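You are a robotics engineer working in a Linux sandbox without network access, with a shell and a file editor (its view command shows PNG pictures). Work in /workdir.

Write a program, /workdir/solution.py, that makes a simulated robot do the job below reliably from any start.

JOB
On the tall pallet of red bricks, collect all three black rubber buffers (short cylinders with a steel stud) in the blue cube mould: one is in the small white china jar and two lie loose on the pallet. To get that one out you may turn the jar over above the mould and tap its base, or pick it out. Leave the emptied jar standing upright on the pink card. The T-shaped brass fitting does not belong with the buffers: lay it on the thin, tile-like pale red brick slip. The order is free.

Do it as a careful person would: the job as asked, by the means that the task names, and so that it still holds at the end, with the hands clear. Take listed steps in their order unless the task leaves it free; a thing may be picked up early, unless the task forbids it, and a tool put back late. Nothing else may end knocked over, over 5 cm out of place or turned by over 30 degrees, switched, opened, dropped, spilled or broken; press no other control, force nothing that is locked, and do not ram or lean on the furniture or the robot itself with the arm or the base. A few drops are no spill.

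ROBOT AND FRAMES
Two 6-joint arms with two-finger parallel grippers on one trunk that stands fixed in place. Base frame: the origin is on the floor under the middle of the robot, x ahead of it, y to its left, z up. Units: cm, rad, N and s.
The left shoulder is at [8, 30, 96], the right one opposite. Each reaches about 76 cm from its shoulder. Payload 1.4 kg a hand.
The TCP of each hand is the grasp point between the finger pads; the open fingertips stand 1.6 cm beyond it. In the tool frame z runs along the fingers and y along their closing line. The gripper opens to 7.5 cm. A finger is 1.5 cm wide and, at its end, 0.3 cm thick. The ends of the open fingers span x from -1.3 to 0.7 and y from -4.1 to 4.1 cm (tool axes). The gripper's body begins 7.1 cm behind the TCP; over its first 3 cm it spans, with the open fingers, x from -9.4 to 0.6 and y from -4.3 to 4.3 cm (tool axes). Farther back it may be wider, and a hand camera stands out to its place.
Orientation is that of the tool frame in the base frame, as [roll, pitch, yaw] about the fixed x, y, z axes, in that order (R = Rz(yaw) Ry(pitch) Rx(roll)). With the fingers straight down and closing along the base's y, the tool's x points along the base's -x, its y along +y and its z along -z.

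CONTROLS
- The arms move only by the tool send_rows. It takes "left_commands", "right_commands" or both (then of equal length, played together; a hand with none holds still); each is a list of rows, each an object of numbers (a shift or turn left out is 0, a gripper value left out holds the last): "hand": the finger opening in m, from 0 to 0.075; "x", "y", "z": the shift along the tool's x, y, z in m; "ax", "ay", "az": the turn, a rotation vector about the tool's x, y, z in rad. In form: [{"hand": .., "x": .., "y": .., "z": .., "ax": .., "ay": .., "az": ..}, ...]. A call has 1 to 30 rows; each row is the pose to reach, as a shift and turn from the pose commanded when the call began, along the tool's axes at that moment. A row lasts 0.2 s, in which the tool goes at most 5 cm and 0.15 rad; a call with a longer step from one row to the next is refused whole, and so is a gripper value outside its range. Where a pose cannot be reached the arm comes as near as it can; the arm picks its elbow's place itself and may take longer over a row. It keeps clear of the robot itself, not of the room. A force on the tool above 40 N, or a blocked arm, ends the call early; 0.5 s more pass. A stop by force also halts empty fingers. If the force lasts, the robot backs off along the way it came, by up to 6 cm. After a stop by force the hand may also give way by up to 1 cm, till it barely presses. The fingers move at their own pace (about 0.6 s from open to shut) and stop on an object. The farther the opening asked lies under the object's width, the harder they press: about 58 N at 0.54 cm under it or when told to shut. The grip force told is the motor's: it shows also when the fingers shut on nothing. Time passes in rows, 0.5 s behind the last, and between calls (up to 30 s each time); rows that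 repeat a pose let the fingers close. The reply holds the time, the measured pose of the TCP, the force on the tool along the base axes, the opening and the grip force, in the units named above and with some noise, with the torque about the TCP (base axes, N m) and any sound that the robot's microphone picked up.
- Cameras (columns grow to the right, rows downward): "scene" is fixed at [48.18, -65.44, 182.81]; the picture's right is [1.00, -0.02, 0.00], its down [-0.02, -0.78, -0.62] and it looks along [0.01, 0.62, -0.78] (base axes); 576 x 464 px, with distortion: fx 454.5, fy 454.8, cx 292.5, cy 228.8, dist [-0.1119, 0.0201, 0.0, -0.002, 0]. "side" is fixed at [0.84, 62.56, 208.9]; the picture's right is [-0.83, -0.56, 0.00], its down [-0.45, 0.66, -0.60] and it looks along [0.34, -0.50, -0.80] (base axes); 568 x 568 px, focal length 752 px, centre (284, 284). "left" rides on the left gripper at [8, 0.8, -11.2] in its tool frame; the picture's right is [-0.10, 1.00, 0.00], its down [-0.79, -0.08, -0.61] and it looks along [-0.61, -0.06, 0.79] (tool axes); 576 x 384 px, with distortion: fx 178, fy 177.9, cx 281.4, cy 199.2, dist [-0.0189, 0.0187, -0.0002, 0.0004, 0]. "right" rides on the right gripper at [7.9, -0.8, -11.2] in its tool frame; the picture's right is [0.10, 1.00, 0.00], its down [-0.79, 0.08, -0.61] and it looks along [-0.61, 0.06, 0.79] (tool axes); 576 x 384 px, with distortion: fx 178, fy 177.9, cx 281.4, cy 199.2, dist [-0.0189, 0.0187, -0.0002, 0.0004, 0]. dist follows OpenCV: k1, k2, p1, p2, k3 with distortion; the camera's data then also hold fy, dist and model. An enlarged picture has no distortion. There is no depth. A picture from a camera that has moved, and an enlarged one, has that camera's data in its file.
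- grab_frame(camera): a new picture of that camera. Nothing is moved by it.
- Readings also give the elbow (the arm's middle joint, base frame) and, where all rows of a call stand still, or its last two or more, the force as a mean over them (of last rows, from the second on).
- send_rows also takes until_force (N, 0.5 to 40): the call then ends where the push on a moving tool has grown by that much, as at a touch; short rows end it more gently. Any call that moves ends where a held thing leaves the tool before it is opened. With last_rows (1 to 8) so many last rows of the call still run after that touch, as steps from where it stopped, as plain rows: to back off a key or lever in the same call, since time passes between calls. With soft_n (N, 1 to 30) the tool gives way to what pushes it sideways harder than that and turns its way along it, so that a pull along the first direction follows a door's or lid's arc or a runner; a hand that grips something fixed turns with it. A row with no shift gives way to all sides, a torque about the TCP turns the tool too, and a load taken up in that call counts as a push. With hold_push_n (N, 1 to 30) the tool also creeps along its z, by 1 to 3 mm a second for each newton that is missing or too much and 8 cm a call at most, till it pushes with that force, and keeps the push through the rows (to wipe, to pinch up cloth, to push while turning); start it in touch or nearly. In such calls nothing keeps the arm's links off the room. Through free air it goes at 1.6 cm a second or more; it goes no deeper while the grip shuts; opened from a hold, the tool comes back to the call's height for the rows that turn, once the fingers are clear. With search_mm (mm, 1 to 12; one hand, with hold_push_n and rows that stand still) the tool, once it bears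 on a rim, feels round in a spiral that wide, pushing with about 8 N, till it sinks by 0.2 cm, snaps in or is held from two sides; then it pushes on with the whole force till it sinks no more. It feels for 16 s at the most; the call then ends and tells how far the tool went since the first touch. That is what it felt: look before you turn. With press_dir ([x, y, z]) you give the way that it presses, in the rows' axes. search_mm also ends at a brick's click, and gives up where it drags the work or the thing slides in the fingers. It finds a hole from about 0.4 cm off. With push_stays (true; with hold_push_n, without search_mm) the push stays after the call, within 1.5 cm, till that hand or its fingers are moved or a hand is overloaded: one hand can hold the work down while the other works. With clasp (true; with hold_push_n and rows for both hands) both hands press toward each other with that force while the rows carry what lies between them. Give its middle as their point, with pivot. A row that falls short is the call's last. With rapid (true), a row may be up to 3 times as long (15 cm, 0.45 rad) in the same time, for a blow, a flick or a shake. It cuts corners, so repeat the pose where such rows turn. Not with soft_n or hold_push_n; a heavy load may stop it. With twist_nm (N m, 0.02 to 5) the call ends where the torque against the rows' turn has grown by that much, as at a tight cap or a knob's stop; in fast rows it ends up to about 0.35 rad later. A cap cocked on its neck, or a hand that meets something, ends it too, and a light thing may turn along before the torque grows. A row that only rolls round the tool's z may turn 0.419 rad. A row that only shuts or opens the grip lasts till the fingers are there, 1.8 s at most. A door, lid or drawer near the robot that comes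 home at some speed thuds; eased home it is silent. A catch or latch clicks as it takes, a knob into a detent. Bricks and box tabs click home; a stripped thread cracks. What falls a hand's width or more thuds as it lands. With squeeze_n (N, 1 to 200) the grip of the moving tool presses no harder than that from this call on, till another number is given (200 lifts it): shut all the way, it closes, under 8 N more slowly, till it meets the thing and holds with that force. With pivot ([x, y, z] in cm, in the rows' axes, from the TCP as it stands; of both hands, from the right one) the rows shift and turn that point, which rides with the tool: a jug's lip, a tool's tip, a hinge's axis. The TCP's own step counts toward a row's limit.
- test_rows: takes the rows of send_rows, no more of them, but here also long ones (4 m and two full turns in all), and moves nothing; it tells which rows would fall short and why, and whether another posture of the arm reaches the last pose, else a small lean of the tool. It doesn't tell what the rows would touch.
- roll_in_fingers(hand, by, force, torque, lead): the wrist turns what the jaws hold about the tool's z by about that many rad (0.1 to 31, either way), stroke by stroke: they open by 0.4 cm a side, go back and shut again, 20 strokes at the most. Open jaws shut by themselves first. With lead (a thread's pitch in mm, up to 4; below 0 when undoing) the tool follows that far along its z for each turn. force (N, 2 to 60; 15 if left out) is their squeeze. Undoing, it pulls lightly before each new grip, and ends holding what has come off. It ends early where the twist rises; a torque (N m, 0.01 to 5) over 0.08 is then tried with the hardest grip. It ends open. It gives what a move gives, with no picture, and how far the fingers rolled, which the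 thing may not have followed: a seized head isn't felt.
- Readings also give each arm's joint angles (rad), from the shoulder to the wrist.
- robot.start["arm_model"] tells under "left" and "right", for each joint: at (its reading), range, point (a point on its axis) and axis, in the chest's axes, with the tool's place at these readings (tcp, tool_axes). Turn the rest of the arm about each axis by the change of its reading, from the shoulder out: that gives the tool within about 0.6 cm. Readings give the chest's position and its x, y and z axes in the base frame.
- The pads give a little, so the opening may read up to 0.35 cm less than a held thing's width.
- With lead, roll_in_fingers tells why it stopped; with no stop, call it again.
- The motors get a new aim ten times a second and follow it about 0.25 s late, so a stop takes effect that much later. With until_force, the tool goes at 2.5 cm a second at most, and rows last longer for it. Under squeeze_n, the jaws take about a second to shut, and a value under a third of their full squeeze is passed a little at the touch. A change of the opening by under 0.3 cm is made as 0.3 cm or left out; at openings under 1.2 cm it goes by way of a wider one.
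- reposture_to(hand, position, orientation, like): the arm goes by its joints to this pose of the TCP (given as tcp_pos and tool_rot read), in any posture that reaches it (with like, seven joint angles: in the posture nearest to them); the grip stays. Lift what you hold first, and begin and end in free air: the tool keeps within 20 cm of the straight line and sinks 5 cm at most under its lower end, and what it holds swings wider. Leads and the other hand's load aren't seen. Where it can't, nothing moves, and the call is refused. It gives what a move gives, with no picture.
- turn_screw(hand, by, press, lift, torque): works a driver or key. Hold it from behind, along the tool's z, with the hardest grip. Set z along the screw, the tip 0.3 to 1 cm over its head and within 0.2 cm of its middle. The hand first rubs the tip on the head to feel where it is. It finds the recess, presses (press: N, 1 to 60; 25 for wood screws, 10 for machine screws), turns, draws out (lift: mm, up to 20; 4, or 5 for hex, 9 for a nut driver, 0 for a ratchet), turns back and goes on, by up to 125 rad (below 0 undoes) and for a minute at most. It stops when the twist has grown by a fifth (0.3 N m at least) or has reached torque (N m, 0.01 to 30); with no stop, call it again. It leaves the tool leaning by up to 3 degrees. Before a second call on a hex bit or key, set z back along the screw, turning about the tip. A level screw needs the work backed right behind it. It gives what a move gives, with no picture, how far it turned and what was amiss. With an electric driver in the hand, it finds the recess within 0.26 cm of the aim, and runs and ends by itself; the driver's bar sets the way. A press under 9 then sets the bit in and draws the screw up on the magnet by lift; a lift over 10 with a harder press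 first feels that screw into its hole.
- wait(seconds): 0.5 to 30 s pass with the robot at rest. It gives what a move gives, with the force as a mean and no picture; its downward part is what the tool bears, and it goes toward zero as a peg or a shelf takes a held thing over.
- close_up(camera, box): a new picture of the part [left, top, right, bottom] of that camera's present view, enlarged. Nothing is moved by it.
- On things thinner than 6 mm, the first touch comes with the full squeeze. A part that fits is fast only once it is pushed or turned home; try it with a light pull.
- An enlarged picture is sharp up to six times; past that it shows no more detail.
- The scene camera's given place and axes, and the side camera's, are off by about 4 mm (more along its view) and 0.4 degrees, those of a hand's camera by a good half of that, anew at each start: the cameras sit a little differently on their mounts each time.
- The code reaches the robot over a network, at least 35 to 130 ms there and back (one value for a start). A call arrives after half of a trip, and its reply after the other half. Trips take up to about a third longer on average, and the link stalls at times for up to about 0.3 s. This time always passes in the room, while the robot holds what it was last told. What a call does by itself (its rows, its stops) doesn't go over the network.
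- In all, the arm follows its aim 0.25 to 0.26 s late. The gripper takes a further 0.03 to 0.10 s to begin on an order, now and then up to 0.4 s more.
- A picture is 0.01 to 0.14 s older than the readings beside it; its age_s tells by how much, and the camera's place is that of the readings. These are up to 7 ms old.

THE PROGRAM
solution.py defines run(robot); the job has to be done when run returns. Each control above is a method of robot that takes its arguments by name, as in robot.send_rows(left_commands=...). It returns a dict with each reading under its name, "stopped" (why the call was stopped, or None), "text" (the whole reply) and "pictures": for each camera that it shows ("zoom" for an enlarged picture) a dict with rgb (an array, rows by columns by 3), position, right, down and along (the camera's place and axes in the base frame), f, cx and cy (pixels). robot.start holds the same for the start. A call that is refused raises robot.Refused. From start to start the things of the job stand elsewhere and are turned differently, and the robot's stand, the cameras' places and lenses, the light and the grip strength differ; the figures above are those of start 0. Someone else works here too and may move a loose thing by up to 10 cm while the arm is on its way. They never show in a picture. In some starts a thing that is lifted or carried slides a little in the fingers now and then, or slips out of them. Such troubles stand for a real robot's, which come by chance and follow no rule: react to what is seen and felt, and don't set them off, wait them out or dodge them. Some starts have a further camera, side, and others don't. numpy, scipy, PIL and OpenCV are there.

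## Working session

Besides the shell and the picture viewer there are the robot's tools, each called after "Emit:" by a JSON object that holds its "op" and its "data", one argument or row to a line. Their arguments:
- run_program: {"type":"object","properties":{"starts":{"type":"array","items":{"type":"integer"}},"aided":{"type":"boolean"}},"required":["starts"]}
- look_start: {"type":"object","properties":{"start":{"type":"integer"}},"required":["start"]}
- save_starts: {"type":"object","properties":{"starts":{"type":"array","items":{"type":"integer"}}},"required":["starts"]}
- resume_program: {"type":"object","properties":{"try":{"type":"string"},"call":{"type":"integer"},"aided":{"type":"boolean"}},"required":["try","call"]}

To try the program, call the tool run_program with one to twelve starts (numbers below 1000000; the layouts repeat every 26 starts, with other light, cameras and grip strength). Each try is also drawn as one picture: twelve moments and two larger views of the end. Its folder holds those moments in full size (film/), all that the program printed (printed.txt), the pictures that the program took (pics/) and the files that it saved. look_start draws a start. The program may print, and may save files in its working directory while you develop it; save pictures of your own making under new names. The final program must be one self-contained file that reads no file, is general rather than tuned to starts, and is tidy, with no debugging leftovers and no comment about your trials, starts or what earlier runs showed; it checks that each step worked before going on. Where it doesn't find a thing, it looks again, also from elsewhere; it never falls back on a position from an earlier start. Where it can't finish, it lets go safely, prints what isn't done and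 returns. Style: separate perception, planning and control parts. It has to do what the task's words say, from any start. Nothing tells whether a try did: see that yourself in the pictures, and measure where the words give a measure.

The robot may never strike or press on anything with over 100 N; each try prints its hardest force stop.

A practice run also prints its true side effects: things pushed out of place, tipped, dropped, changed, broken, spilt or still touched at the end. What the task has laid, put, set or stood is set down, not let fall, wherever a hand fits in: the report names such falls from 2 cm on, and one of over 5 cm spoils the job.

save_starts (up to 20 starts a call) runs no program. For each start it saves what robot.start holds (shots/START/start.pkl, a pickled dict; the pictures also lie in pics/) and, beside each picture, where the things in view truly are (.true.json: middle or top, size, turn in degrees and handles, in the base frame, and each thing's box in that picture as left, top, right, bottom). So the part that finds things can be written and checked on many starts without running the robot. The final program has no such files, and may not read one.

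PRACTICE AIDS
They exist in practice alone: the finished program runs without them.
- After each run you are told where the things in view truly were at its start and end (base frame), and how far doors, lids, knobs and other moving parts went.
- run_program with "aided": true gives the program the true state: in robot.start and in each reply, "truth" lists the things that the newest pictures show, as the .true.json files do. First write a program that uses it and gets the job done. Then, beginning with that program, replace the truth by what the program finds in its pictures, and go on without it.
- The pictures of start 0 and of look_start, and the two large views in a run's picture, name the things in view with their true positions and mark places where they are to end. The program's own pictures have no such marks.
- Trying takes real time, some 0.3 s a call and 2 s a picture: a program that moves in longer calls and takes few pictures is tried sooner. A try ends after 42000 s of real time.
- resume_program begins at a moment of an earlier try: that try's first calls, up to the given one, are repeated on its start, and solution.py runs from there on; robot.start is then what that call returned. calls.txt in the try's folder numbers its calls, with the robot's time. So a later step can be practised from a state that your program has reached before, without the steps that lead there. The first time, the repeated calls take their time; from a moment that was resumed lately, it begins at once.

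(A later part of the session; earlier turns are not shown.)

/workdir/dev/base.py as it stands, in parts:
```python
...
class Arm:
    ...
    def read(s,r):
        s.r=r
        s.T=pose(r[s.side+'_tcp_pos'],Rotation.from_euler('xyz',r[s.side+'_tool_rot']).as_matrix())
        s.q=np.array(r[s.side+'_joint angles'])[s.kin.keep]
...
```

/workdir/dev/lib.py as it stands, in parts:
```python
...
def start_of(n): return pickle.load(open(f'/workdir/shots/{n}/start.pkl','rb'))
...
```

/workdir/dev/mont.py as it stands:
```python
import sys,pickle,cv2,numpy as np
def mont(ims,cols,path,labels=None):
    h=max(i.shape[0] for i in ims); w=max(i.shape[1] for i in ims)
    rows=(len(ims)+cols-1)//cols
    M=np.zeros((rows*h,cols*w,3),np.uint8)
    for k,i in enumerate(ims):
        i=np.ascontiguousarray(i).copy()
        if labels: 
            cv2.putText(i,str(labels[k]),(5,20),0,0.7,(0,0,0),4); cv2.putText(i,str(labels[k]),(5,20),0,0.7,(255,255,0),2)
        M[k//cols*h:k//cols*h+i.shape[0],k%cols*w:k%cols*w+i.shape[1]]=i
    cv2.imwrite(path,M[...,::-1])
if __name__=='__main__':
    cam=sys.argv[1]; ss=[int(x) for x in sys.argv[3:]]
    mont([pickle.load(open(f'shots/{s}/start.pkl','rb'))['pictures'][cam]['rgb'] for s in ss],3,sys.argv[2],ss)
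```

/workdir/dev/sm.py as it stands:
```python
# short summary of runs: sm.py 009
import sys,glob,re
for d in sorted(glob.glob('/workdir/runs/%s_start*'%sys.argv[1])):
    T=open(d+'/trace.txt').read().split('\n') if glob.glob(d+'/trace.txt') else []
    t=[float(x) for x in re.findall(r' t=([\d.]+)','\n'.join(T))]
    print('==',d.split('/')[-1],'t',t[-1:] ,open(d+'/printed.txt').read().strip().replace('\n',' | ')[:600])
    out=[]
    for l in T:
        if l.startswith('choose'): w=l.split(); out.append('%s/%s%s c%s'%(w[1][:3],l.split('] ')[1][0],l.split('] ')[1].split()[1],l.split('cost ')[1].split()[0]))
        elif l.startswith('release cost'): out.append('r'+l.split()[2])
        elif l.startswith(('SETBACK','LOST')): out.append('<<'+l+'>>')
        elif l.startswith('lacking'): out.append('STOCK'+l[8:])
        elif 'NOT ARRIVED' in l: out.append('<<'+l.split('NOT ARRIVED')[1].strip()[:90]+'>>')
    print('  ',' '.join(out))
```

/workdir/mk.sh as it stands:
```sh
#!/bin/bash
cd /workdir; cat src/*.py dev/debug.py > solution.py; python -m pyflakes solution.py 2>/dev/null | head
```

Emit:
{"op": "run_program", "data": {
  "starts": [224,225,226,227,228,229,230,231,232,233,234,235]
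}}

```text
start 224: the program ran to its end; ended at 385 s after 139 calls; force stops 0; side effects: none; picture: runs/031_start224/film.png
truly, at the start (base frame, cm): rubber buffer middle [45.7, -31.4, 97.7], turned 83.0 degrees; empty cube mould middle [46.9, -13.1, 99.9], turned 165.0 degrees; rubber buffer middle [46.2, -1.5, 96.9], turned -161.0 degrees; rubber buffer middle [66.5, 6.2, 96.9], turned 5.0 degrees; sugar bowl middle [45.7, -31.4, 97.7], turned 83.0 degrees; index card middle [43.0, -52.1, 94.6], turned 78.0 degrees; brass tee middle [54.7, -0.8, 95.5], turned -93.0 degrees; brick slip middle [66.6, -25.3, 106.6], turned 145.0 degrees; facing brick middle [63.0, -49.1, 100.0], turned 173.0 degrees; facing brick middle [62.6, -55.7, 100.1], turned 173.0 degrees; facing brick middle [63.7, -42.6, 100.1], turned 173.0 degrees; facing brick middle [64.1, -42.1, 108.5], turned 175.0 degrees; facing brick middle [61.5, -62.2, 100.1], turned 173.0 degrees; facing brick middle [64.8, -36.0, 100.1], turned 173.0 degrees; facing brick middle [61.0, -68.9, 100.1], turned 173.0 degrees; facing brick middle [65.3, -29.5, 100.1], turned 173.0 degrees
truly, at the end (base frame, cm): rubber buffer middle [49.9, -13.1, 97.7], turned 54.0 degrees; empty cube mould middle [47.2, -13.5, 99.9], turned 165.0 degrees; rubber buffer middle [48.9, -16.9, 100.2], turned -161.0 degrees; rubber buffer middle [45.5, -14.5, 97.7], turned -9.0 degrees; sugar bowl middle [43.0, -52.2, 98.0], turned 68.0 degrees; index card middle [43.0, -52.1, 94.6], turned 78.0 degrees; brass tee middle [66.7, -25.1, 108.5], turned -89.0 degrees; brick slip middle [66.6, -25.3, 106.6], turned 145.0 degrees; facing brick middle [64.1, -42.1, 108.5], turned 175.0 degrees; facing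 brick middle [64.8, -36.0, 100.1], turned 173.0 degrees; facing brick middle [63.7, -42.6, 100.1], turned 173.0 degrees; facing brick middle [65.3, -29.5, 100.1], turned 173.0 degrees; facing brick middle [63.0, -49.1, 100.0], turned 173.0 degrees; facing brick middle [66.4, -22.9, 100.1], turned 173.0 degrees; facing brick middle [62.6, -55.7, 100.1], turned 173.0 degrees; facing brick middle [66.8, -16.4, 100.0], turned 173.0 degrees
Done.

start 225: the program ran to its end; ended at 379 s after 139 calls; force stops 0; side effects: none; picture: runs/031_start225/film.png
truly, at the start (base frame, cm): rubber buffer middle [48.6, -19.9, 97.7], turned 96.0 degrees; empty cube mould middle [46.5, -5.0, 99.9], turned 96.0 degrees; rubber buffer middle [41.8, 14.6, 96.9], turned 21.0 degrees; rubber buffer middle [60.7, 19.4, 96.9], turned -13.0 degrees; sugar bowl middle [48.6, -19.9, 97.7], turned 96.0 degrees; index card middle [47.9, -40.1, 94.6], turned 94.0 degrees; brass tee middle [47.8, 4.4, 95.5], turned 178.0 degrees; brick slip middle [67.6, -9.3, 106.6], turned 158.0 degrees; facing brick middle [65.6, 6.1, 100.0], turned -174.0 degrees; facing brick middle [68.6, -26.9, 100.1], turned -174.0 degrees; facing brick middle [69.3, -33.3, 100.0], turned -174.0 degrees; facing brick middle [68.2, -20.2, 100.1], turned -174.0 degrees; facing brick middle [67.3, -13.7, 100.1], turned -174.0 degrees; facing brick middle [65.9, -0.6, 100.0], turned -174.0 degrees; facing brick middle [70.3, -39.9, 100.1], turned -174.0 degrees; facing brick middle [68.8, -26.3, 108.5], turned -172.0 degrees
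truly, at the end (base frame, cm): rubber buffer middle [49.3, -3.7, 97.7], turned 152.0 degrees; empty cube mould middle [46.5, -5.0, 99.9], turned 96.0 degrees; rubber buffer middle [49.5, -7.6, 100.3], turned -11.0 degrees; rubber buffer middle [44.8, -6.1, 97.7], turned -18.0 degrees; sugar bowl middle [47.9, -40.0, 98.0], turned 62.0 degrees; index card middle [47.9, -40.1, 94.6], turned 94.0 degrees; brass tee middle [63.6, -8.2, 108.5], turned -99.0 degrees; brick slip middle [67.6, -9.3, 106.6], turned 158.0 degrees; facing brick middle [68.8, -26.3, 108.5], turned -172.0 degrees; facing brick middle [68.6, -26.9, 100.1], turned -174.0 degrees; facing brick middle [69.3, -33.3, 100.0], turned -174.0 degrees; facing brick middle [70.3, -39.9, 100.1], turned -174.0 degrees; facing brick middle [68.2, -20.2, 100.1], turned -174.0 degrees; facing brick middle [70.6, -46.5, 100.1], turned -174.0 degrees; facing brick middle [67.3, -13.7, 100.1], turned -174.0 degrees
Done.

start 226: the program ran to its end; ended at 400 s after 145 calls; force stops 0; side effects: none; picture: runs/031_start226/film.png
truly, at the start (base frame, cm): rubber buffer middle [46.8, -19.5, 97.7], turned 96.0 degrees; empty cube mould middle [44.9, 0.2, 99.9], turned 6.0 degrees; rubber buffer middle [38.9, 18.5, 96.9], turned -115.0 degrees; rubber buffer middle [59.9, 20.8, 96.9], turned 84.0 degrees; sugar bowl middle [46.8, -19.5, 97.7], turned 96.0 degrees; index card middle [50.5, -35.1, 94.6], turned -85.0 degrees; brass tee middle [41.7, 9.5, 95.5], turned -80.0 degrees; brick slip middle [65.8, -9.0, 106.6], turned 158.0 degrees; facing brick middle [63.8, 6.4, 100.0], turned -174.0 degrees; facing brick middle [66.8, -26.5, 100.1], turned -174.0 degrees; facing brick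 middle [67.5, -33.0, 100.0], turned -174.0 degrees; facing brick middle [66.4, -19.9, 100.1], turned -174.0 degrees; facing brick middle [64.1, -0.2, 100.0], turned -174.0 degrees; facing brick middle [65.5, -13.3, 100.1], turned -174.0 degrees; facing brick middle [68.5, -39.6, 100.1], turned -174.0 degrees; facing brick middle [67.1, -25.9, 108.5], turned -172.0 degrees
truly, at the end (base frame, cm): rubber buffer middle [47.6, 1.9, 97.7], turned 107.0 degrees; empty cube mould middle [44.9, 0.2, 99.9], turned 6.0 degrees; rubber buffer middle [44.1, -2.4, 97.7], turned 177.0 degrees; rubber buffer middle [45.3, 0.4, 100.7], turned 56.0 degrees; sugar bowl middle [50.2, -35.1, 98.0], turned 80.0 degrees; index card middle [50.5, -35.1, 94.6], turned -85.0 degrees; brass tee middle [63.8, -7.9, 108.5], turned 9.0 degrees; brick slip middle [65.8, -9.0, 106.6], turned 158.0 degrees; facing brick middle [67.1, -25.9, 108.5], turned -172.0 degrees; facing brick middle [66.8, -26.5, 100.1], turned -174.0 degrees; facing brick middle [67.5, -33.0, 100.0], turned -174.0 degrees; facing brick middle [66.4, -19.9, 100.1], turned -174.0 degrees; facing brick middle [68.5, -39.6, 100.1], turned -174.0 degrees; facing brick middle [68.9, -46.1, 100.1], turned -174.0 degrees; facing brick middle [65.5, -13.3, 100.1], turned -174.0 degrees
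Done.

start 227: the program ran to its end; ended at 385 s after 140 calls; force stops 0; side effects: none; picture: runs/031_start227/film.png
truly, at the start (base frame, cm): rubber buffer middle [53.3, -11.8, 97.7], turned 94.0 degrees; empty cube mould middle [51.7, 3.1, 99.9], turned 94.0 degrees; rubber buffer middle [49.6, 25.0, 96.9], turned 94.0 degrees; rubber buffer middle [57.9, 23.2, 96.9], turned 94.0 degrees; sugar bowl middle [53.3, -11.8, 97.7], turned 94.0 degrees; index card middle [54.3, -24.7, 94.6], turned 94.0 degrees; brass tee middle [50.6, 16.1, 95.5], turned 94.0 degrees; brick slip middle [72.6, -1.8, 106.6], turned 156.0 degrees; facing brick middle [73.7, -25.8, 100.0], turned -176.0 degrees
truly, at the end (base frame, cm): rubber buffer middle [54.6, 6.2, 97.7], turned 100.0 degrees; empty cube mould middle [51.8, 3.2, 99.9], turned 94.0 degrees; rubber buffer middle [55.0, 0.5, 97.7], turned 86.0 degrees; rubber buffer middle [49.7, 3.1, 97.3], turned 93.0 degrees; sugar bowl middle [54.3, -24.8, 98.0], turned 70.0 degrees; index card middle [54.3, -24.7, 94.6], turned 94.0 degrees; brass tee middle [66.9, 0.0, 108.5], turned 81.0 degrees; brick slip middle [72.6, -1.8, 106.6], turned 156.0 degrees
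Done.

start 228: the program ran to its end; ended at 395 s after 144 calls; force stops 0; side effects: none; picture: runs/031_start228/film.png
truly, at the start (base frame, cm): rubber buffer middle [42.4, -10.1, 97.7], turned 91.0 degrees; empty cube mould middle [41.6, 4.9, 99.9], turned 91.0 degrees; rubber buffer middle [38.3, 25.2, 96.9], turned -131.0 degrees; rubber buffer middle [47.1, 22.8, 96.9], turned 180.0 degrees; sugar bowl middle [42.4, -10.1, 97.7], turned 91.0 degrees; index card middle [41.2, -26.4, 94.6], turned 80.0 degrees; brass tee middle [42.9, 14.8, 95.5], turned 41.0 degrees; brick slip middle [62.2, -1.2, 106.6], turned 153.0 degrees; facing brick middle [61.5, 14.4, 100.0], turned -179.0 degrees; facing brick middle [61.3, 7.7, 100.0], turned -179.0 degrees; facing brick middle [62.6, -45.1, 100.1], turned -179.0 degrees; facing brick middle [62.2, -38.4, 100.1], turned -179.0 degrees; facing brick middle [62.7, -51.6, 100.1], turned -179.0 degrees; facing brick middle [62.4, -31.9, 100.1], turned -179.0 degrees; facing brick middle [62.9, -58.3, 100.1], turned -179.0 degrees; facing brick middle [61.8, 1.2, 100.1], turned -179.0 degrees
truly, at the end (base frame, cm): rubber buffer middle [42.8, 7.2, 97.7], turned 141.0 degrees; empty cube mould middle [41.6, 4.9, 99.9], turned 91.0 degrees; rubber buffer middle [44.1, 2.3, 97.7], turned 151.0 degrees; rubber buffer middle [39.3, 3.3, 97.7], turned -173.0 degrees; sugar bowl middle [41.1, -26.4, 98.0], turned 64.0 degrees; index card middle [41.2, -26.4, 94.6], turned 80.0 degrees; brass tee middle [60.9, -0.6, 108.5], turned 61.0 degrees; brick slip middle [62.2, -1.2, 106.6], turned 153.0 degrees; facing brick middle [62.4, -31.9, 100.1], turned -179.0 degrees; facing brick middle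 [62.2, -38.4, 100.1], turned -179.0 degrees; facing brick middle [62.1, -18.2, 108.5], turned -177.0 degrees; facing brick middle [62.0, -25.2, 100.0], turned -179.0 degrees; facing brick middle [62.6, -45.1, 100.1], turned -179.0 degrees; facing brick middle [61.8, -18.7, 100.1], turned -179.0 degrees; facing brick middle [62.7, -51.6, 100.1], turned -179.0 degrees; facing brick middle [61.5, 14.4, 100.0], turned -179.0 degrees
Done.

start 229: the program ran to its end; ended at 571 s after 163 calls; force stops 0; side effects: none; picture: runs/031_start229/film.png
truly, at the start (base frame, cm): rubber buffer middle [47.3, -6.9, 97.7], turned 90.0 degrees; empty cube mould middle [46.3, 12.9, 99.9], turned -1.0 degrees; rubber buffer middle [50.5, 29.8, 96.9], turned 24.0 degrees; rubber buffer middle [66.2, 31.0, 96.9], turned -170.0 degrees; sugar bowl middle [47.3, -6.9, 97.7], turned 90.0 degrees; index card middle [46.3, -31.8, 94.6], turned -7.0 degrees; brass tee middle [43.3, 23.8, 95.5], turned 172.0 degrees; brick slip middle [67.3, 1.5, 106.6], turned 151.0 degrees; facing brick middle [66.4, -22.6, 100.0], turned 179.0 degrees; facing brick middle [66.7, -29.2, 100.1], turned 179.0 degrees; facing brick middle [66.4, -16.0, 100.1], turned 179.0 degrees; facing brick middle [66.3, -35.8, 100.1], turned 179.0 degrees; facing brick middle [67.0, 17.0, 100.0], turned 180.0 degrees; facing brick middle [66.7, -9.4, 100.1], turned 180.0 degrees; facing brick middle [66.5, -42.4, 100.1], turned 179.0 degrees; facing brick middle [66.6, 10.4, 100.0], turned 180.0 degrees
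truly, at the end (base frame, cm): rubber buffer middle [48.1, -7.3, 97.7], turned 88.0 degrees; empty cube mould middle [46.3, 12.8, 99.9], turned -1.0 degrees; rubber buffer middle [48.9, 11.6, 97.7], turned 12.0 degrees; rubber buffer middle [43.8, 10.4, 97.7], turned 176.0 degrees; sugar bowl middle [48.3, -7.9, 97.7], turned 87.0 degrees; index card middle [46.3, -31.8, 94.6], turned -7.0 degrees; brass tee middle [67.1, 1.7, 108.5], turned -91.0 degrees; brick slip middle [67.3, 1.5, 106.6], turned 151.0 degrees; facing brick middle [66.3, -35.8, 100.1], turned 179.0 degrees; facing brick middle [66.7, -29.2, 100.1], turned 179.0 degrees; facing brick middle [66.5, -42.4, 100.1], turned 179.0 degrees; facing brick middle [66.4, -22.6, 100.0], turned 179.0 degrees; facing brick middle [66.3, -49.0, 100.1], turned 179.0 degrees; facing brick middle [66.7, -15.5, 108.5], turned -179.0 degrees; facing brick middle [67.0, 17.0, 100.0], turned 180.0 degrees; facing brick middle [66.4, -16.0, 100.1], turned 179.0 degrees
pick: it slipped out of the fingers
transfer: the buffer is not in its place
transfer: no hand gets at the buffer
transfer: no hand gets at the buffer
pick: something is in the way
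transfer: the buffer is not in its place
pick: something is in the way
transfer: the buffer is not in its place
pick: something is in the way
transfer: the buffer is not in its place
pick: something is in the way
transfer: the buffer is not in its place
Not done: jar not in its place, buffer not in its place

start 230: the program ran to its end; ended at 374 s after 141 calls; force stops 0; side effects: none; picture: runs/031_start230/film.png
truly, at the start (base frame, cm): rubber buffer middle [51.5, -4.5, 97.7], turned 86.0 degrees; empty cube mould middle [52.1, 10.5, 99.9], turned 86.0 degrees; rubber buffer middle [49.9, 35.7, 96.9], turned -167.0 degrees; rubber buffer middle [59.1, 34.5, 96.9], turned -91.0 degrees; sugar bowl middle [51.5, -4.5, 97.7], turned 86.0 degrees; index card middle [48.5, -18.4, 94.6], turned -88.0 degrees; brass tee middle [56.4, 22.0, 95.5], turned 129.0 degrees; brick slip middle [72.0, 2.4, 106.6], turned 148.0 degrees; facing brick middle [68.5, -34.7, 100.1], turned 176.0 degrees; facing brick middle [69.3, -28.2, 100.1], turned 175.0 degrees; facing brick middle [68.2, -41.3, 100.1], turned 175.0 degrees; facing brick middle [69.5, -21.5, 100.0], turned 176.0 degrees; facing brick middle [67.6, -47.9, 100.1], turned 176.0 degrees; facing brick middle [69.9, -15.0, 100.1], turned 175.0 degrees
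truly, at the end (base frame, cm): rubber buffer middle [54.6, 7.7, 97.7], turned 114.0 degrees; empty cube mould middle [52.1, 10.4, 99.9], turned 86.0 degrees; rubber buffer middle [54.5, 12.8, 97.7], turned -159.0 degrees; rubber buffer middle [50.3, 10.2, 97.7], turned -109.0 degrees; sugar bowl middle [48.3, -18.3, 98.0], turned 61.0 degrees; index card middle [48.5, -18.4, 94.6], turned -88.0 degrees; brass tee middle [69.8, 1.8, 108.5], turned -168.0 degrees; brick slip middle [72.0, 2.4, 106.6], turned 148.0 degrees; facing brick middle [68.5, -34.7, 100.1], turned 176.0 degrees; facing brick middle [68.2, -41.3, 100.1], turned 175.0 degrees; facing brick middle [69.3, -28.2, 100.1], turned 175.0 degrees; facing brick middle [67.6, -47.9, 100.1], turned 176.0 degrees; facing brick middle [69.5, -21.5, 100.0], turned 176.0 degrees; facing brick middle [70.3, -14.5, 108.5], turned 177.0 degrees; facing brick middle [69.9, -15.0, 100.1], turned 175.0 degrees; facing brick middle [67.3, -54.5, 100.1], turned 176.0 degrees
Done.

start 231: the program ran to its end; ended at 368 s after 136 calls; force stops 0; side effects: none; picture: runs/031_start231/film.png
truly, at the start (base frame, cm): rubber buffer middle [52.1, -14.5, 97.7], turned 89.0 degrees; empty cube mould middle [51.9, 0.5, 99.9], turned 89.0 degrees; rubber buffer middle [55.3, 25.0, 96.9], turned -111.0 degrees; rubber buffer middle [69.3, 24.6, 96.9], turned 138.0 degrees; sugar bowl middle [52.1, -14.5, 97.7], turned 89.0 degrees; index card middle [50.7, -30.3, 94.6], turned 131.0 degrees; brass tee middle [48.4, 16.4, 95.5], turned -163.0 degrees; brick slip middle [72.3, -6.4, 106.6], turned 151.0 degrees; facing brick middle [71.0, -30.5, 100.0], turned 179.0 degrees; facing brick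 middle [71.1, -24.0, 100.1], turned 179.0 degrees; facing brick middle [71.2, -37.1, 100.1], turned 179.0 degrees; facing brick middle [70.7, -43.7, 100.1], turned 179.0 degrees; facing brick middle [71.5, -17.3, 100.1], turned 179.0 degrees
truly, at the end (base frame, cm): rubber buffer middle [54.4, 3.0, 97.7], turned 71.0 degrees; empty cube mould middle [51.9, 0.5, 99.9], turned 89.0 degrees; rubber buffer middle [54.3, -2.1, 97.7], turned -134.0 degrees; rubber buffer middle [49.7, 0.6, 97.3], turned 92.0 degrees; sugar bowl middle [50.6, -30.4, 98.0], turned 57.0 degrees; index card middle [50.7, -30.3, 94.6], turned 131.0 degrees; brass tee middle [68.3, -5.2, 108.5], turned -81.0 degrees; brick slip middle [72.3, -6.4, 106.6], turned 151.0 degrees; facing brick middle [71.4, -23.4, 108.5], turned -179.0 degrees; facing brick middle [71.0, -30.5, 100.0], turned 179.0 degrees; facing brick middle [71.2, -37.1, 100.1], turned 179.0 degrees; facing brick middle [70.7, -43.7, 100.1], turned 179.0 degrees; facing brick middle [71.1, -24.0, 100.1], turned 179.0 degrees
Done.

start 232: the program ran to its end; ended at 374 s after 138 calls; force stops 0; side effects: none; picture: runs/031_start232/film.png
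truly, at the start (base frame, cm): rubber buffer middle [66.3, -9.6, 97.7], turned 130.0 degrees; empty cube mould middle [56.2, 1.5, 99.9], turned 130.0 degrees; rubber buffer middle [41.6, 18.0, 96.9], turned 130.0 degrees; rubber buffer middle [49.4, 21.3, 96.9], turned 130.0 degrees; sugar bowl middle [66.3, -9.6, 97.7], turned 130.0 degrees; index card middle [74.7, -19.5, 94.6], turned 130.0 degrees; brass tee middle [47.7, 11.3, 95.5], turned 130.0 degrees; brick slip middle [76.1, 9.8, 106.6], turned -168.0 degrees; facing brick middle [65.7, 21.4, 100.0], turned -140.0 degrees; facing brick middle [69.7, 16.1, 100.0], turned -140.0 degrees
truly, at the end (base frame, cm): rubber buffer middle [59.6, 1.1, 97.7], turned 137.0 degrees; empty cube mould middle [56.2, 1.5, 99.9], turned 130.0 degrees; rubber buffer middle [56.0, -2.2, 97.8], turned 119.0 degrees; rubber buffer middle [52.7, 1.1, 97.3], turned 49.0 degrees; sugar bowl middle [74.2, -19.5, 98.0], turned 112.0 degrees; index card middle [74.7, -19.5, 94.6], turned 130.0 degrees; brass tee middle [72.1, 7.6, 108.5], turned -153.0 degrees; brick slip middle [76.1, 9.8, 106.6], turned -168.0 degrees; facing brick middle [65.7, 21.4, 100.0], turned -140.0 degrees; facing brick middle [69.7, 16.1, 100.0], turned -140.0 degrees
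Done.

start 233: the program ran to its end; ended at 371 s after 142 calls; force stops 0; side effects: none; picture: runs/031_start233/film.png
truly, at the start (base frame, cm): rubber buffer middle [51.2, -1.4, 97.7], turned 87.0 degrees; empty cube mould middle [51.4, 12.3, 99.9], turned 91.0 degrees; rubber buffer middle [54.0, 37.8, 96.9], turned 170.0 degrees; rubber buffer middle [69.6, 36.0, 96.9], turned 179.0 degrees; sugar bowl middle [51.2, -1.4, 97.7], turned 87.0 degrees; index card middle [50.6, -23.7, 94.6], turned -83.0 degrees; brass tee middle [52.3, 26.9, 95.5], turned -117.0 degrees; brick slip middle [71.6, 5.8, 106.6], turned 148.0 degrees; facing brick middle [68.6, -31.3, 100.1], turned 176.0 degrees; facing brick middle [68.5, -38.0, 100.1], turned 176.0 degrees; facing brick middle [69.3, -24.8, 100.1], turned 176.0 degrees; facing brick middle [68.0, -44.5, 100.1], turned 176.0 degrees; facing brick middle [69.4, -18.1, 100.0], turned 176.0 degrees; facing brick middle [72.1, 21.4, 100.0], turned 177.0 degrees; facing brick middle [67.7, -51.1, 100.1], turned 177.0 degrees; facing brick middle [69.8, -11.6, 100.1], turned 176.0 degrees
truly, at the end (base frame, cm): rubber buffer middle [54.2, 10.1, 97.7], turned 110.0 degrees; empty cube mould middle [51.4, 12.3, 99.9], turned 91.0 degrees; rubber buffer middle [53.9, 14.8, 97.7], turned -179.0 degrees; rubber buffer middle [49.1, 12.1, 97.7], turned 174.0 degrees; sugar bowl middle [50.3, -23.7, 98.0], turned 48.0 degrees; index card middle [50.6, -23.7, 94.6], turned -83.0 degrees; brass tee middle [69.1, 7.6, 108.5], turned -102.0 degrees; brick slip middle [71.6, 5.8, 106.6], turned 148.0 degrees; facing brick middle [68.6, -31.3, 100.1], turned 176.0 degrees; facing brick middle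 [68.5, -38.0, 100.1], turned 176.0 degrees; facing brick middle [68.0, -44.5, 100.1], turned 176.0 degrees; facing brick middle [69.3, -24.8, 100.1], turned 176.0 degrees; facing brick middle [67.7, -51.1, 100.1], turned 177.0 degrees; facing brick middle [69.4, -18.1, 100.0], turned 176.0 degrees
Done.

start 234: the program ran to its end; ended at 396 s after 138 calls; force stops 0; side effects: none; picture: runs/031_start234/film.png
truly, at the start (base frame, cm): rubber buffer middle [51.8, -15.0, 97.7], turned 89.0 degrees; empty cube mould middle [50.7, -2.2, 99.9], turned -88.0 degrees; rubber buffer middle [50.0, 21.1, 96.9], turned -165.0 degrees; rubber buffer middle [58.2, 23.4, 96.9], turned -40.0 degrees; sugar bowl middle [51.8, -15.0, 97.7], turned 89.0 degrees; index card middle [51.3, -29.7, 94.6], turned 78.0 degrees; brass tee middle [49.7, 12.6, 95.5], turned 179.0 degrees; brick slip middle [72.1, -7.0, 106.6], turned 150.0 degrees; facing brick middle [70.7, -31.0, 100.0], turned 178.0 degrees; facing brick middle [70.8, -24.5, 100.1], turned 178.0 degrees; facing brick middle [70.9, -37.7, 100.1], turned 178.0 degrees; facing brick middle [70.3, -44.2, 100.1], turned 178.0 degrees; facing brick middle [71.2, -17.9, 100.1], turned 179.0 degrees
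truly, at the end (base frame, cm): rubber buffer middle [53.0, 0.0, 97.7], turned 69.0 degrees; empty cube mould middle [50.7, -2.2, 99.9], turned -89.0 degrees; rubber buffer middle [53.2, -4.6, 97.7], turned 137.0 degrees; rubber buffer middle [48.2, -1.9, 97.3], turned -116.0 degrees; sugar bowl middle [51.2, -29.5, 98.0], turned 92.0 degrees; index card middle [51.3, -29.7, 94.6], turned 78.0 degrees; brass tee middle [67.6, -6.0, 108.5], turned -102.0 degrees; brick slip middle [72.1, -7.0, 106.6], turned 150.0 degrees; facing brick middle [71.1, -24.0, 108.5], turned -180.0 degrees; facing brick middle [70.7, -31.0, 100.0], turned 178.0 degrees; facing brick middle [70.9, -37.7, 100.1], turned 178.0 degrees; facing brick middle [70.3, -44.2, 100.1], turned 178.0 degrees; facing brick middle [70.8, -24.5, 100.1], turned 178.0 degrees
Done.

start 235: the program ran to its end; ended at 375 s after 139 calls; force stops 0; side effects: none; picture: runs/031_start235/film.png
truly, at the start (base frame, cm): rubber buffer middle [52.1, -16.8, 97.7], turned 86.0 degrees; empty cube mould middle [51.9, -0.6, 99.9], turned -18.0 degrees; rubber buffer middle [59.1, 22.4, 96.9], turned -83.0 degrees; rubber buffer middle [73.0, 19.3, 96.9], turned -92.0 degrees; sugar bowl middle [52.1, -16.8, 97.7], turned 86.0 degrees; index card middle [49.9, -32.0, 94.6], turned 130.0 degrees; brass tee middle [49.9, 11.4, 95.5], turned 166.0 degrees; brick slip middle [72.7, -9.7, 106.6], turned 148.0 degrees; facing brick middle [70.3, -33.7, 100.0], turned 176.0 degrees; facing brick middle [70.7, -27.2, 100.1], turned 176.0 degrees; facing brick middle [70.1, -40.3, 100.1], turned 176.0 degrees; facing brick middle [71.4, -20.5, 100.1], turned 176.0 degrees; facing brick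 middle [69.4, -46.8, 100.1], turned 176.0 degrees
truly, at the end (base frame, cm): rubber buffer middle [55.1, 1.1, 97.7], turned 115.0 degrees; empty cube mould middle [51.9, -0.6, 99.9], turned -18.0 degrees; rubber buffer middle [53.8, -3.8, 97.7], turned -114.0 degrees; rubber buffer middle [50.1, -0.2, 97.7], turned -99.0 degrees; sugar bowl middle [49.9, -32.0, 98.0], turned 59.0 degrees; index card middle [49.9, -32.0, 94.6], turned 130.0 degrees; brass tee middle [69.6, -8.9, 108.5], turned -158.0 degrees; brick slip middle [72.7, -9.6, 106.6], turned 147.0 degrees; facing brick middle [71.0, -26.6, 108.5], turned 178.0 degrees; facing brick middle [70.3, -33.7, 100.0], turned 176.0 degrees; facing brick middle [70.1, -40.3, 100.1], turned 176.0 degrees; facing brick middle [70.7, -27.2, 100.1], turned 176.0 degrees; facing brick middle [69.4, -46.8, 100.1], turned 176.0 degrees
Done.
```

```bash
cd /workdir; cat runs/031_start229/calls.txt | head -70 | tr '\n' ';'; echo; ls runs/031_start229/pics | grep png | tr '\n' ' '; python - <<'EOF'
import cv2,glob,numpy as np
z=sorted(glob.glob('runs/031_start229/pics/*zoom*.png'))
ims=[]
for f in z:
    im=cv2.resize(cv2.imread(f),(200,200))[::-1,::-1].copy(); cv2.putText(im,f.split('/')[-1][:3],(3,15),0,.5,(0,255,255)); ims.append(im)
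ims+=[0*ims[0]]*(-len(ims)%8)
cv2.imwrite('v/a.png',np.vstack([np.hstack(ims[i:i+8]) for i in range(0,len(ims),8)]))
EOF
```

```text
1 0.1 s grab_frame;2 4.5 s send_rows;3 4.6 s grab_frame;4 4.6 s close_up;5 7.5 s send_rows;6 7.6 s grab_frame;7 7.7 s close_up;8 9.4 s send_rows;9 9.5 s grab_frame;10 12.4 s send_rows;11 12.4 s grab_frame;12 14.9 s send_rows;13 17.2 s send_rows;14 17.3 s grab_frame;15 48.8 s send_rows;16 53.0 s send_rows;17 53.1 s grab_frame;18 53.2 s close_up;19 62.1 s send_rows;20 62.2 s grab_frame;21 62.3 s close_up;22 64.0 s send_rows;23 64.1 s grab_frame;24 64.2 s close_up;25 65.5 s send_rows;26 68.4 s send_rows;27 69.9 s wait;28 71.9 s send_rows;29 76.1 s send_rows;30 76.2 s grab_frame;31 87.5 s send_rows;32 87.6 s grab_frame;33 92.0 s send_rows;34 94.4 s send_rows;35 94.5 s grab_frame;36 126.9 s send_rows;37 127.0 s grab_frame;38 129.8 s send_rows;39 129.8 s grab_frame;40 132.5 s send_rows;41 134.9 s send_rows;42 135.0 s grab_frame;43 164.7 s send_rows;44 166.8 s send_rows;45 166.9 s grab_frame;46 167.0 s close_up;47 176.4 s send_rows;48 176.5 s grab_frame;49 176.6 s close_up;50 178.4 s send_rows;51 178.5 s grab_frame;52 178.6 s close_up;53 180.0 s send_rows;54 182.9 s send_rows;55 190.1 s send_rows;56 190.2 s grab_frame;57 190.3 s close_up;58 197.6 s send_rows;59 197.6 s grab_frame;60 197.7 s close_up;61 199.9 s send_rows;62 201.1 s send_rows;63 205.1 s send_rows;64 205.2 s grab_frame;65 205.3 s close_up;66 230.0 s send_rows;67 230.1 s grab_frame;68 230.2 s close_up;69 240.1 s send_rows;70 240.2 s grab_frame;
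000_left.png 000_right.png 000_scene.png 000_side.png 001_scene.png 003_left.png 004_zoom.png 007_right.png 008_zoom.png 010_scene.png 012_left.png 016_right.png 020_left.png 021_zoom.png 024_left.png 025_zoom.png 027_left.png 028_zoom.png 036_scene.png 039_left.png 043_right.png 046_scene.png 048_left.png 052_right.png 056_left.png 057_zoom.png 060_left.png 061_zoom.png 063_left.png 064_zoom.png 069_left.png 070_zoom.png 072_left.png 073_zoom.png 078_left.png 079_zoom.png 082_left.png 083_zoom.png 085_left.png 086_zoom.png 088_left.png 089_zoom.png 095_left.png 096_zoom.png 099_left.png 100_zoom.png 104_left.png 105_zoom.png 108_left.png 109_zoom.png 111_left.png 112_zoom.png 114_left.png 115_zoom.png 121_left.png 122_zoom.png 124_left.png 125_zoom.png 130_left.png 131_zoom.png 134_left.png 135_zoom.png 137_left.png 138_zoom.png 144_left.png 145_zoom.png 147_left.png 148_zoom.png 153_scene.png 155_left.png 158_right.png 162_left.png 163_zoom.png 165_left.png 166_zoom.png 172_left.png 173_zoom.png 175_left.png 176_zoom.png 181_scene.png 183_left.png 186_right.png 
```

View /workdir/v/a.png

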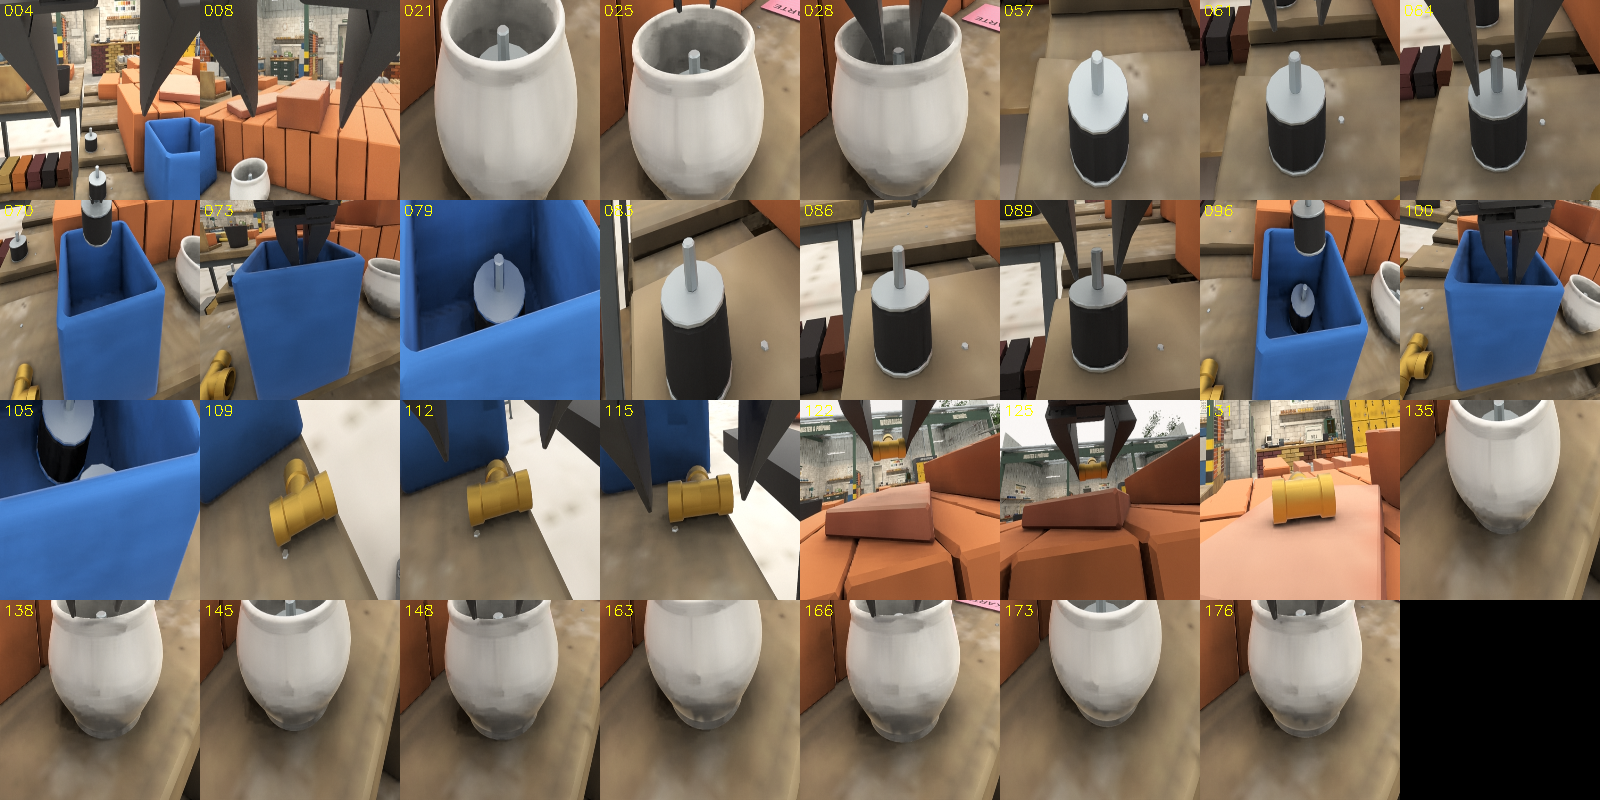

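View /workdir/runs/031_start229/film.png

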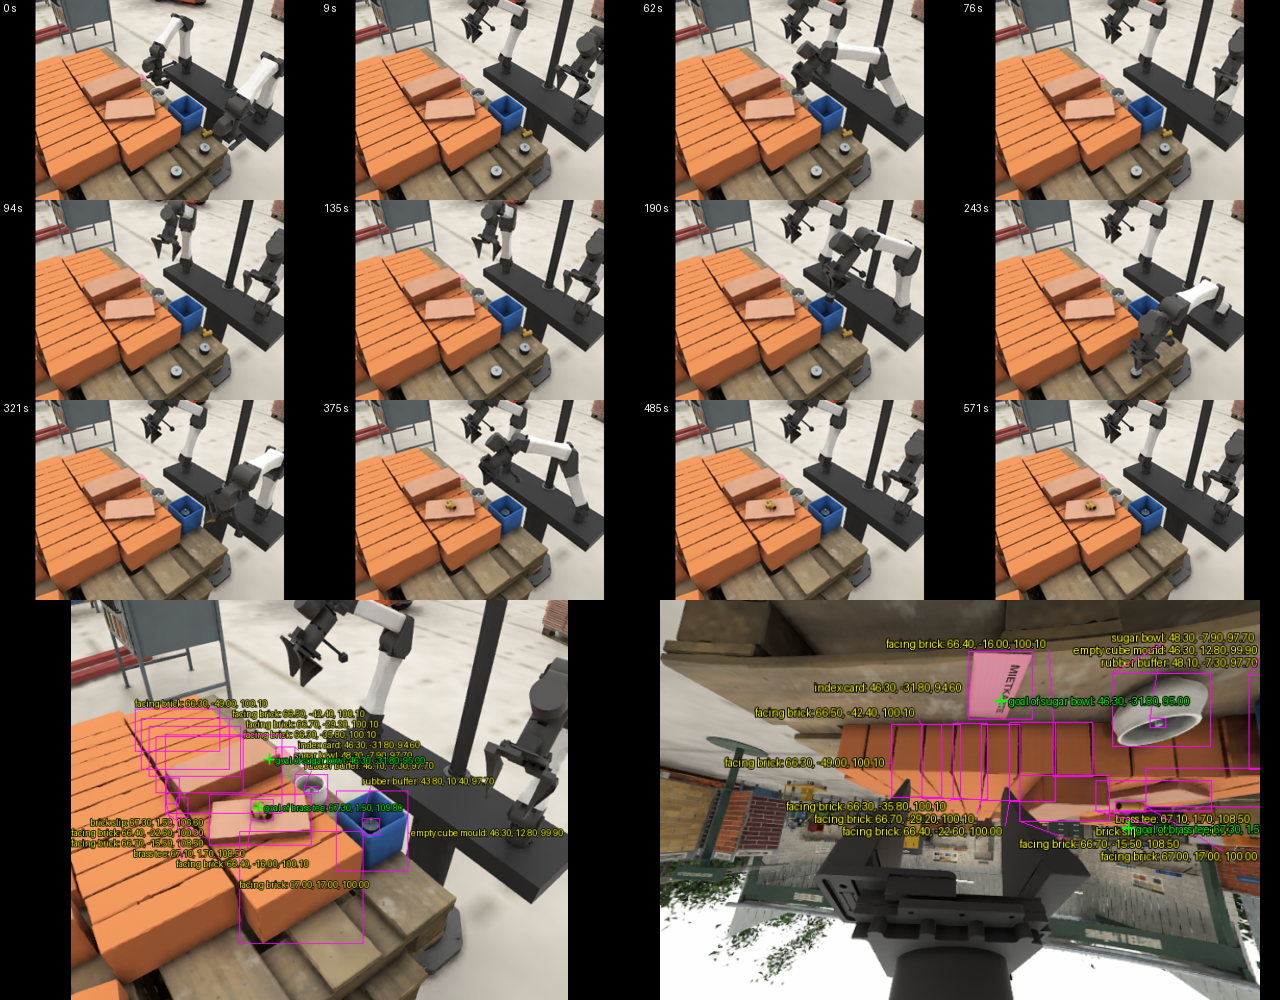

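```bash
cd /workdir && ./mk.sh
```

```text
(no output)
```

Emit:
{"op": "run_program", "data": {
  "starts": [229],
  "aided": true
}}

```text
start 229: the program ran to its end; ended at 427 s after 152 calls; force stops 0; side effects: none; picture: runs/032_start229/film.png
truly, at the start (base frame, cm): rubber buffer middle [47.3, -6.9, 97.7], turned 90.0 degrees; empty cube mould middle [46.3, 12.9, 99.9], turned -1.0 degrees; rubber buffer middle [50.5, 29.8, 96.9], turned 24.0 degrees; rubber buffer middle [66.2, 31.0, 96.9], turned -170.0 degrees; sugar bowl middle [47.3, -6.9, 97.7], turned 90.0 degrees; index card middle [46.3, -31.8, 94.6], turned -7.0 degrees; brass tee middle [43.3, 23.8, 95.5], turned 172.0 degrees; brick slip middle [67.3, 1.5, 106.6], turned 151.0 degrees; facing brick middle [66.4, -22.6, 100.0], turned 179.0 degrees; facing brick middle [66.7, -29.2, 100.1], turned 179.0 degrees; facing brick middle [66.4, -16.0, 100.1], turned 179.0 degrees; facing brick middle [66.3, -35.8, 100.1], turned 179.0 degrees; facing brick middle [67.0, 17.0, 100.0], turned 180.0 degrees; facing brick middle [66.7, -9.4, 100.1], turned 180.0 degrees; facing brick middle [66.5, -42.4, 100.1], turned 179.0 degrees; facing brick middle [66.6, 10.4, 100.0], turned 180.0 degrees
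truly, at the end (base frame, cm): rubber buffer middle [49.1, 10.3, 97.7], turned 122.0 degrees; empty cube mould middle [46.3, 12.8, 99.9], turned -1.0 degrees; rubber buffer middle [47.6, 15.1, 97.7], turned 60.0 degrees; rubber buffer middle [43.8, 11.1, 97.7], turned -171.0 degrees; sugar bowl middle [46.2, -31.8, 98.0], turned 45.0 degrees; index card middle [46.3, -31.8, 94.6], turned -7.0 degrees; brass tee middle [67.2, 1.6, 108.5], turned -91.0 degrees; brick slip middle [67.3, 1.5, 106.6], turned 151.0 degrees; facing brick middle [66.3, -35.8, 100.1], turned 179.0 degrees; facing brick middle [66.7, -29.2, 100.1], turned 179.0 degrees; facing brick middle [66.5, -42.4, 100.1], turned 179.0 degrees; facing brick middle [66.4, -22.6, 100.0], turned 179.0 degrees; facing brick middle [66.7, -15.5, 108.5], turned -179.0 degrees; facing brick middle [66.3, -49.0, 100.1], turned 179.0 degrees; facing brick middle [66.4, -16.0, 100.1], turned 179.0 degrees; facing brick middle [67.0, 17.0, 100.0], turned 180.0 degrees
pick: it has been moved
transfer: the buffer is not in its place
Done.
```

```bash
cd /workdir && python dev/sm.py 032; grep -v "^   \|^held" runs/032_start229/trace.txt | head -40 | cut -c1-260
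```

```text
== 032_start229 t [426.7] pick: it has been moved | transfer: the buffer is not in its place | Done.
   STOCK[] buf/l1 c5.8 r1.9 r1.8 jar/r1 c0.9 r0.0 r0.0 r0.0 buf/l0 c4.3 <<SETBACK pick it has been moved>> <<SETBACK transfer the buffer is not in its place>> buf/l0 c4.4 r3.9 r2.8 buf/l0 c1.6 r1.2 r1.4 tee/l0 c2.3 r1.2 r1.2 STOCK[]
#1 overview None None mou:1.0/0.68 sli:1.0/0.97 thi:1.0/0.78 car:0.4/1.00 tee:1.0/0.99 buf:1.0/0.95 buf:1.0/0.93 
camera offset left [ 0.25  0.24 -0.41]
camera offset right [ 0.05 -0.23 -0.18]
#2 overview None None mou:0.8/0.84 sli:1.0/0.96 thi:1.0/0.78 car:0.4/1.00 tee:1.0/0.97 buf:1.0/0.95 buf:1.0/0.93 
#3 look l tcp [ 40.7  21.4 115.4] err [-0.3  0.1 -0.5 -1.2  3.6 -0.3] mou:1.0/0.94 sli:0.5/0.85 thi:0.6/0.75 car:0.9/1.00 tee:1.0/0.94 buf:1.0/0.97 buf:1.0/0.93 
#4 survey l tcp [ 40.7  21.4 115.4] err [-0.3  0.1 -0.5 -1.2  3.6 -0.3] mou:1.0/0.94 sli:0.5/0.85 thi:0.6/0.75 car:0.9/1.00 tee:1.0/0.94 buf:1.0/0.97 buf:1.0/0.93 jar:1.0/0.81 
#5 look r tcp [ 36.8 -13.2 116.4] err [-0.9 -0.   0.3  4.  -0.2 -0.6] mou:1.0/0.84 sli:0.8/0.94 thi:0.6/0.70 car:0.1/1.00 tee:0.4/0.98 jar:1.0/0.96 buf:0.3/0.85 
#6 survey r tcp [ 36.8 -13.2 116.4] err [-0.9 -0.   0.3  4.  -0.2 -0.6] mou:1.0/0.84 sli:0.8/0.94 thi:0.6/0.70 car:0.1/1.00 tee:0.4/0.98 jar:1.0/0.96 buf:0.3/0.85 
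lacking []
choose buffer [47.01 -7.3  95.3 ] left 1 cost 5.8 [-0.93 32.47  2.49]
#7 look l tcp [ 46.   -6.6 107.9] err [-0.1 -0.  -1.6 -0.2  3.6 -0. ] sli:0.4/1.00 thi:0.3/0.71 car:1.0/0.98 jar:0.9/0.98 *buf:0.1/0.70 [46.85 -7.32 95.3 ]
refined 5.9 3.8 [ 0.19 33.24  2.24]
#8 look l tcp [ 46.2  -6.8 103.7] err [-0.2 -0.2 -1.4 -0.1  3.6 -0.1] sli:0.2/1.00 thi:0.1/1.00 car:1.0/1.00 jar:0.8/0.97 [46.92 -7.38 95.3 ]
#9 look l tcp [ 46.4  -6.8 100.5] err [-0.3 -0.1 -1.2 -0.3  3.6  0.2] sli:0.2/1.00 car:1.0/0.98 jar:0.7/0.98 [46.91 -7.38 95.3 ]
at grip, off [-0.1   0.17  0.13]
gripped 0.6
release cost 1.9 [ 2.34 -1.59  8.25  1.98 -1.12  0.56  0.05  0.  ]
#10 look l tcp [ 44.   13.4 114.1] err [-0.2 -0.2 -0.7 -0.9  3.8 -0.6] *mou:0.7/0.94 sli:0.4/0.96 thi:0.9/0.53 car:1.0/1.00 tee:0.1/1.00 buf:0.9/0.91 buf:1.0/0.94 jar:1.0/0.85 [45.99 12.52 94.5 ]
release cost 1.8 [ 2.4  -2.25 13.52  3.78 -4.04  0.37 -0.04  0.01]
#11 look l tcp [ 47.1  11.6 102.7] err [-0.4  0.2 -0.9 -0.9  3.5 -0.3] *mou:0.7/0.98 sli:0.1/1.00 thi:0.2/1.00 car:0.2/1.00 tee:0.3/1.00 buf:0.8/0.93 buf:0.6/0.65 jar:0.8/0.87 [46.01 12.59 94.5 ]
last cost 1.8 planned 1.8
at release, off [ 0.05  0.   -0.22] 0.57
#12 look l tcp [ 45.1  12.8 113.4] err [-0.2 -0.2 -0.8 -0.7  3.5 -0.4] mou:0.7/0.88 sli:0.6/0.89 thi:1.0/0.64 car:0.6/1.00 buf:0.9/0.92 buf:1.0/0.96 jar:1.0/0.85 *buf:0.8/0.93 [48.86  9.93 95.3 ]
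choose jar [47.   -7.32 94.5 ] right 1 cost 0.9 [ 3.07 19.14  1.48]
#13 look r tcp [ 44.4  -4.8 108.5] err [-0.6 -0.2 -0.3  4.3 -0.2 -0.5] mou:0.9/0.91 sli:0.6/0.68 thi:0.5/0.25 tee:0.3/1.00 *jar:1.0/0.95 [46.94 -7.38 94.5 ]
refined 0.9 0.9 [ 3.61 19.63  1.49]
#14 look r tcp [ 44.2  -4.6 103.1] err [-0.5 -0.  -0.3  4.3  0.4 -0.9] mou:0.7/0.93 sli:0.1/0.30 thi:0.3/0.26 tee:0.3/0.94 *jar:0.9/0.96 [46.99 -7.37 94.5 ]
#15 look r tcp [ 44.7  -4.5 100.7] err [-0.6 -0.1 -0.3  4.1  0.3 -1. ] mou:0.6/0.93 sli:0.1/0.20 thi:0.2/0.47 tee:0.3/0.91 *jar:0.9/0.96 [47.04 -7.37 94.5 ]
at grip, off [0.08 0.05 0.38]
corrected, off [-0.08  0.01 -0.26]
gripped 0.66
release cost 0.0 [-0.05 -0.    3.38  0.1  -0.05  0.    0.1   0.16]
#16 look r tcp [ 45.  -28.2 103.5] err [-0.2  0.  -0.2  3.9 -1.2 -2. ] mou:0.1/1.00 sli:0.4/0.75 thi:0.3/0.40 *car:0.7/1.00 [ 45.89 -32.03  94.5 ]
release cost 0.0 [-0.03  0.01 -5.8   0.04  0.04  0.    0.1   0.25]
#17 look r tcp [ 45.9 -28.4 103.5] err [-0.2 -0.1  0.   3.8 -1.4 -2.2] sli:0.3/0.69 thi:0.4/0.36 *car:0.7/1.00 [ 45.91 -32.05  94.5 ]
release cost 0.0 [-0.03 -0.   -4.87  0.01  0.    0.    0.1   0.24]
#18 look r tcp [ 46.1 -28.5 102.1] err [-0.2 -0.1  0.   3.6 -1.7 -2.4] sli:0.3/0.62 thi:0.4/0.50 *car:0.6/1.00 [ 45.91 -32.08  94.5 ]
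last cost 0.1 planned 0.0
at release, off [0.08 0.04 0.18] 0.66
#19 look r tcp [ 46.1 -28.6 107.6] err [ 0.1 -0.3 -0.   4.8  0.4 -2. ] mou:0.1/0.33 sli:0.5/0.96 thi:0.6/0.52 car:0.6/1.00 *jar:1.0/0.95 [ 45.87 -31.99  94.7 ]
```

```bash
cd /workdir && cat runs/031_start229/pics/039_left.json; ls runs/031_start229/pics | grep 039; cat > dev/r2.py <<'EOF'
exec(open('/workdir/dev/lib.py').read())
D='/workdir/runs/031_start229/pics/'
def pic(n):
    j=json.load(open(D+n+'.json')); j['rgb']=cv2.imread(D+n+'.png')[...,::-1].copy(); return j
print({k:v for k,v in pic('039_left').items() if k!='rgb'})
st=start_of(0); print({k:v for k,v in st['pictures']['left'].items() if k!='rgb'})
EOF
python dev/r2.py
```

```text
{"position": [28.49, 25.3, 120.42], "right": [0.305, 0.95, 0.068], "down": [0.1624, -0.1221, 0.9791], "along": [0.9384, -0.2876, -0.1916], "f": 178.0, "cx": 281.4, "cy": 199.2, "fy": 177.9, "dist": [-0.0189, 0.0187, -0.0002, 0.0004, 0], "model": "radial", "age_s": 0.124}039_left.json
039_left.png
{'position': [28.49, 25.3, 120.42], 'right': [0.305, 0.95, 0.068], 'down': [0.1624, -0.1221, 0.9791], 'along': [0.9384, -0.2876, -0.1916], 'f': 178.0, 'cx': 281.4, 'cy': 199.2, 'fy': 177.9, 'dist': [-0.0189, 0.0187, -0.0002, 0.0004, 0], 'model': 'radial', 'age_s': 0.124}
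{'position': array([22.66, 30.61, 99.63]), 'right': array([ 0.11,  0.99, -0.  ]), 'down': array([ 0.78, -0.08,  0.62]), 'along': array([ 0.61, -0.07, -0.79]), 'f': 178.0, 'cx': 281.4, 'cy': 199.2, 'fy': 177.9, 'dist': array([-0.02,  0.02, -0.  ,  0.  ,  0.  ]), 'model': 'radial', 'age_s': 0.035}
```

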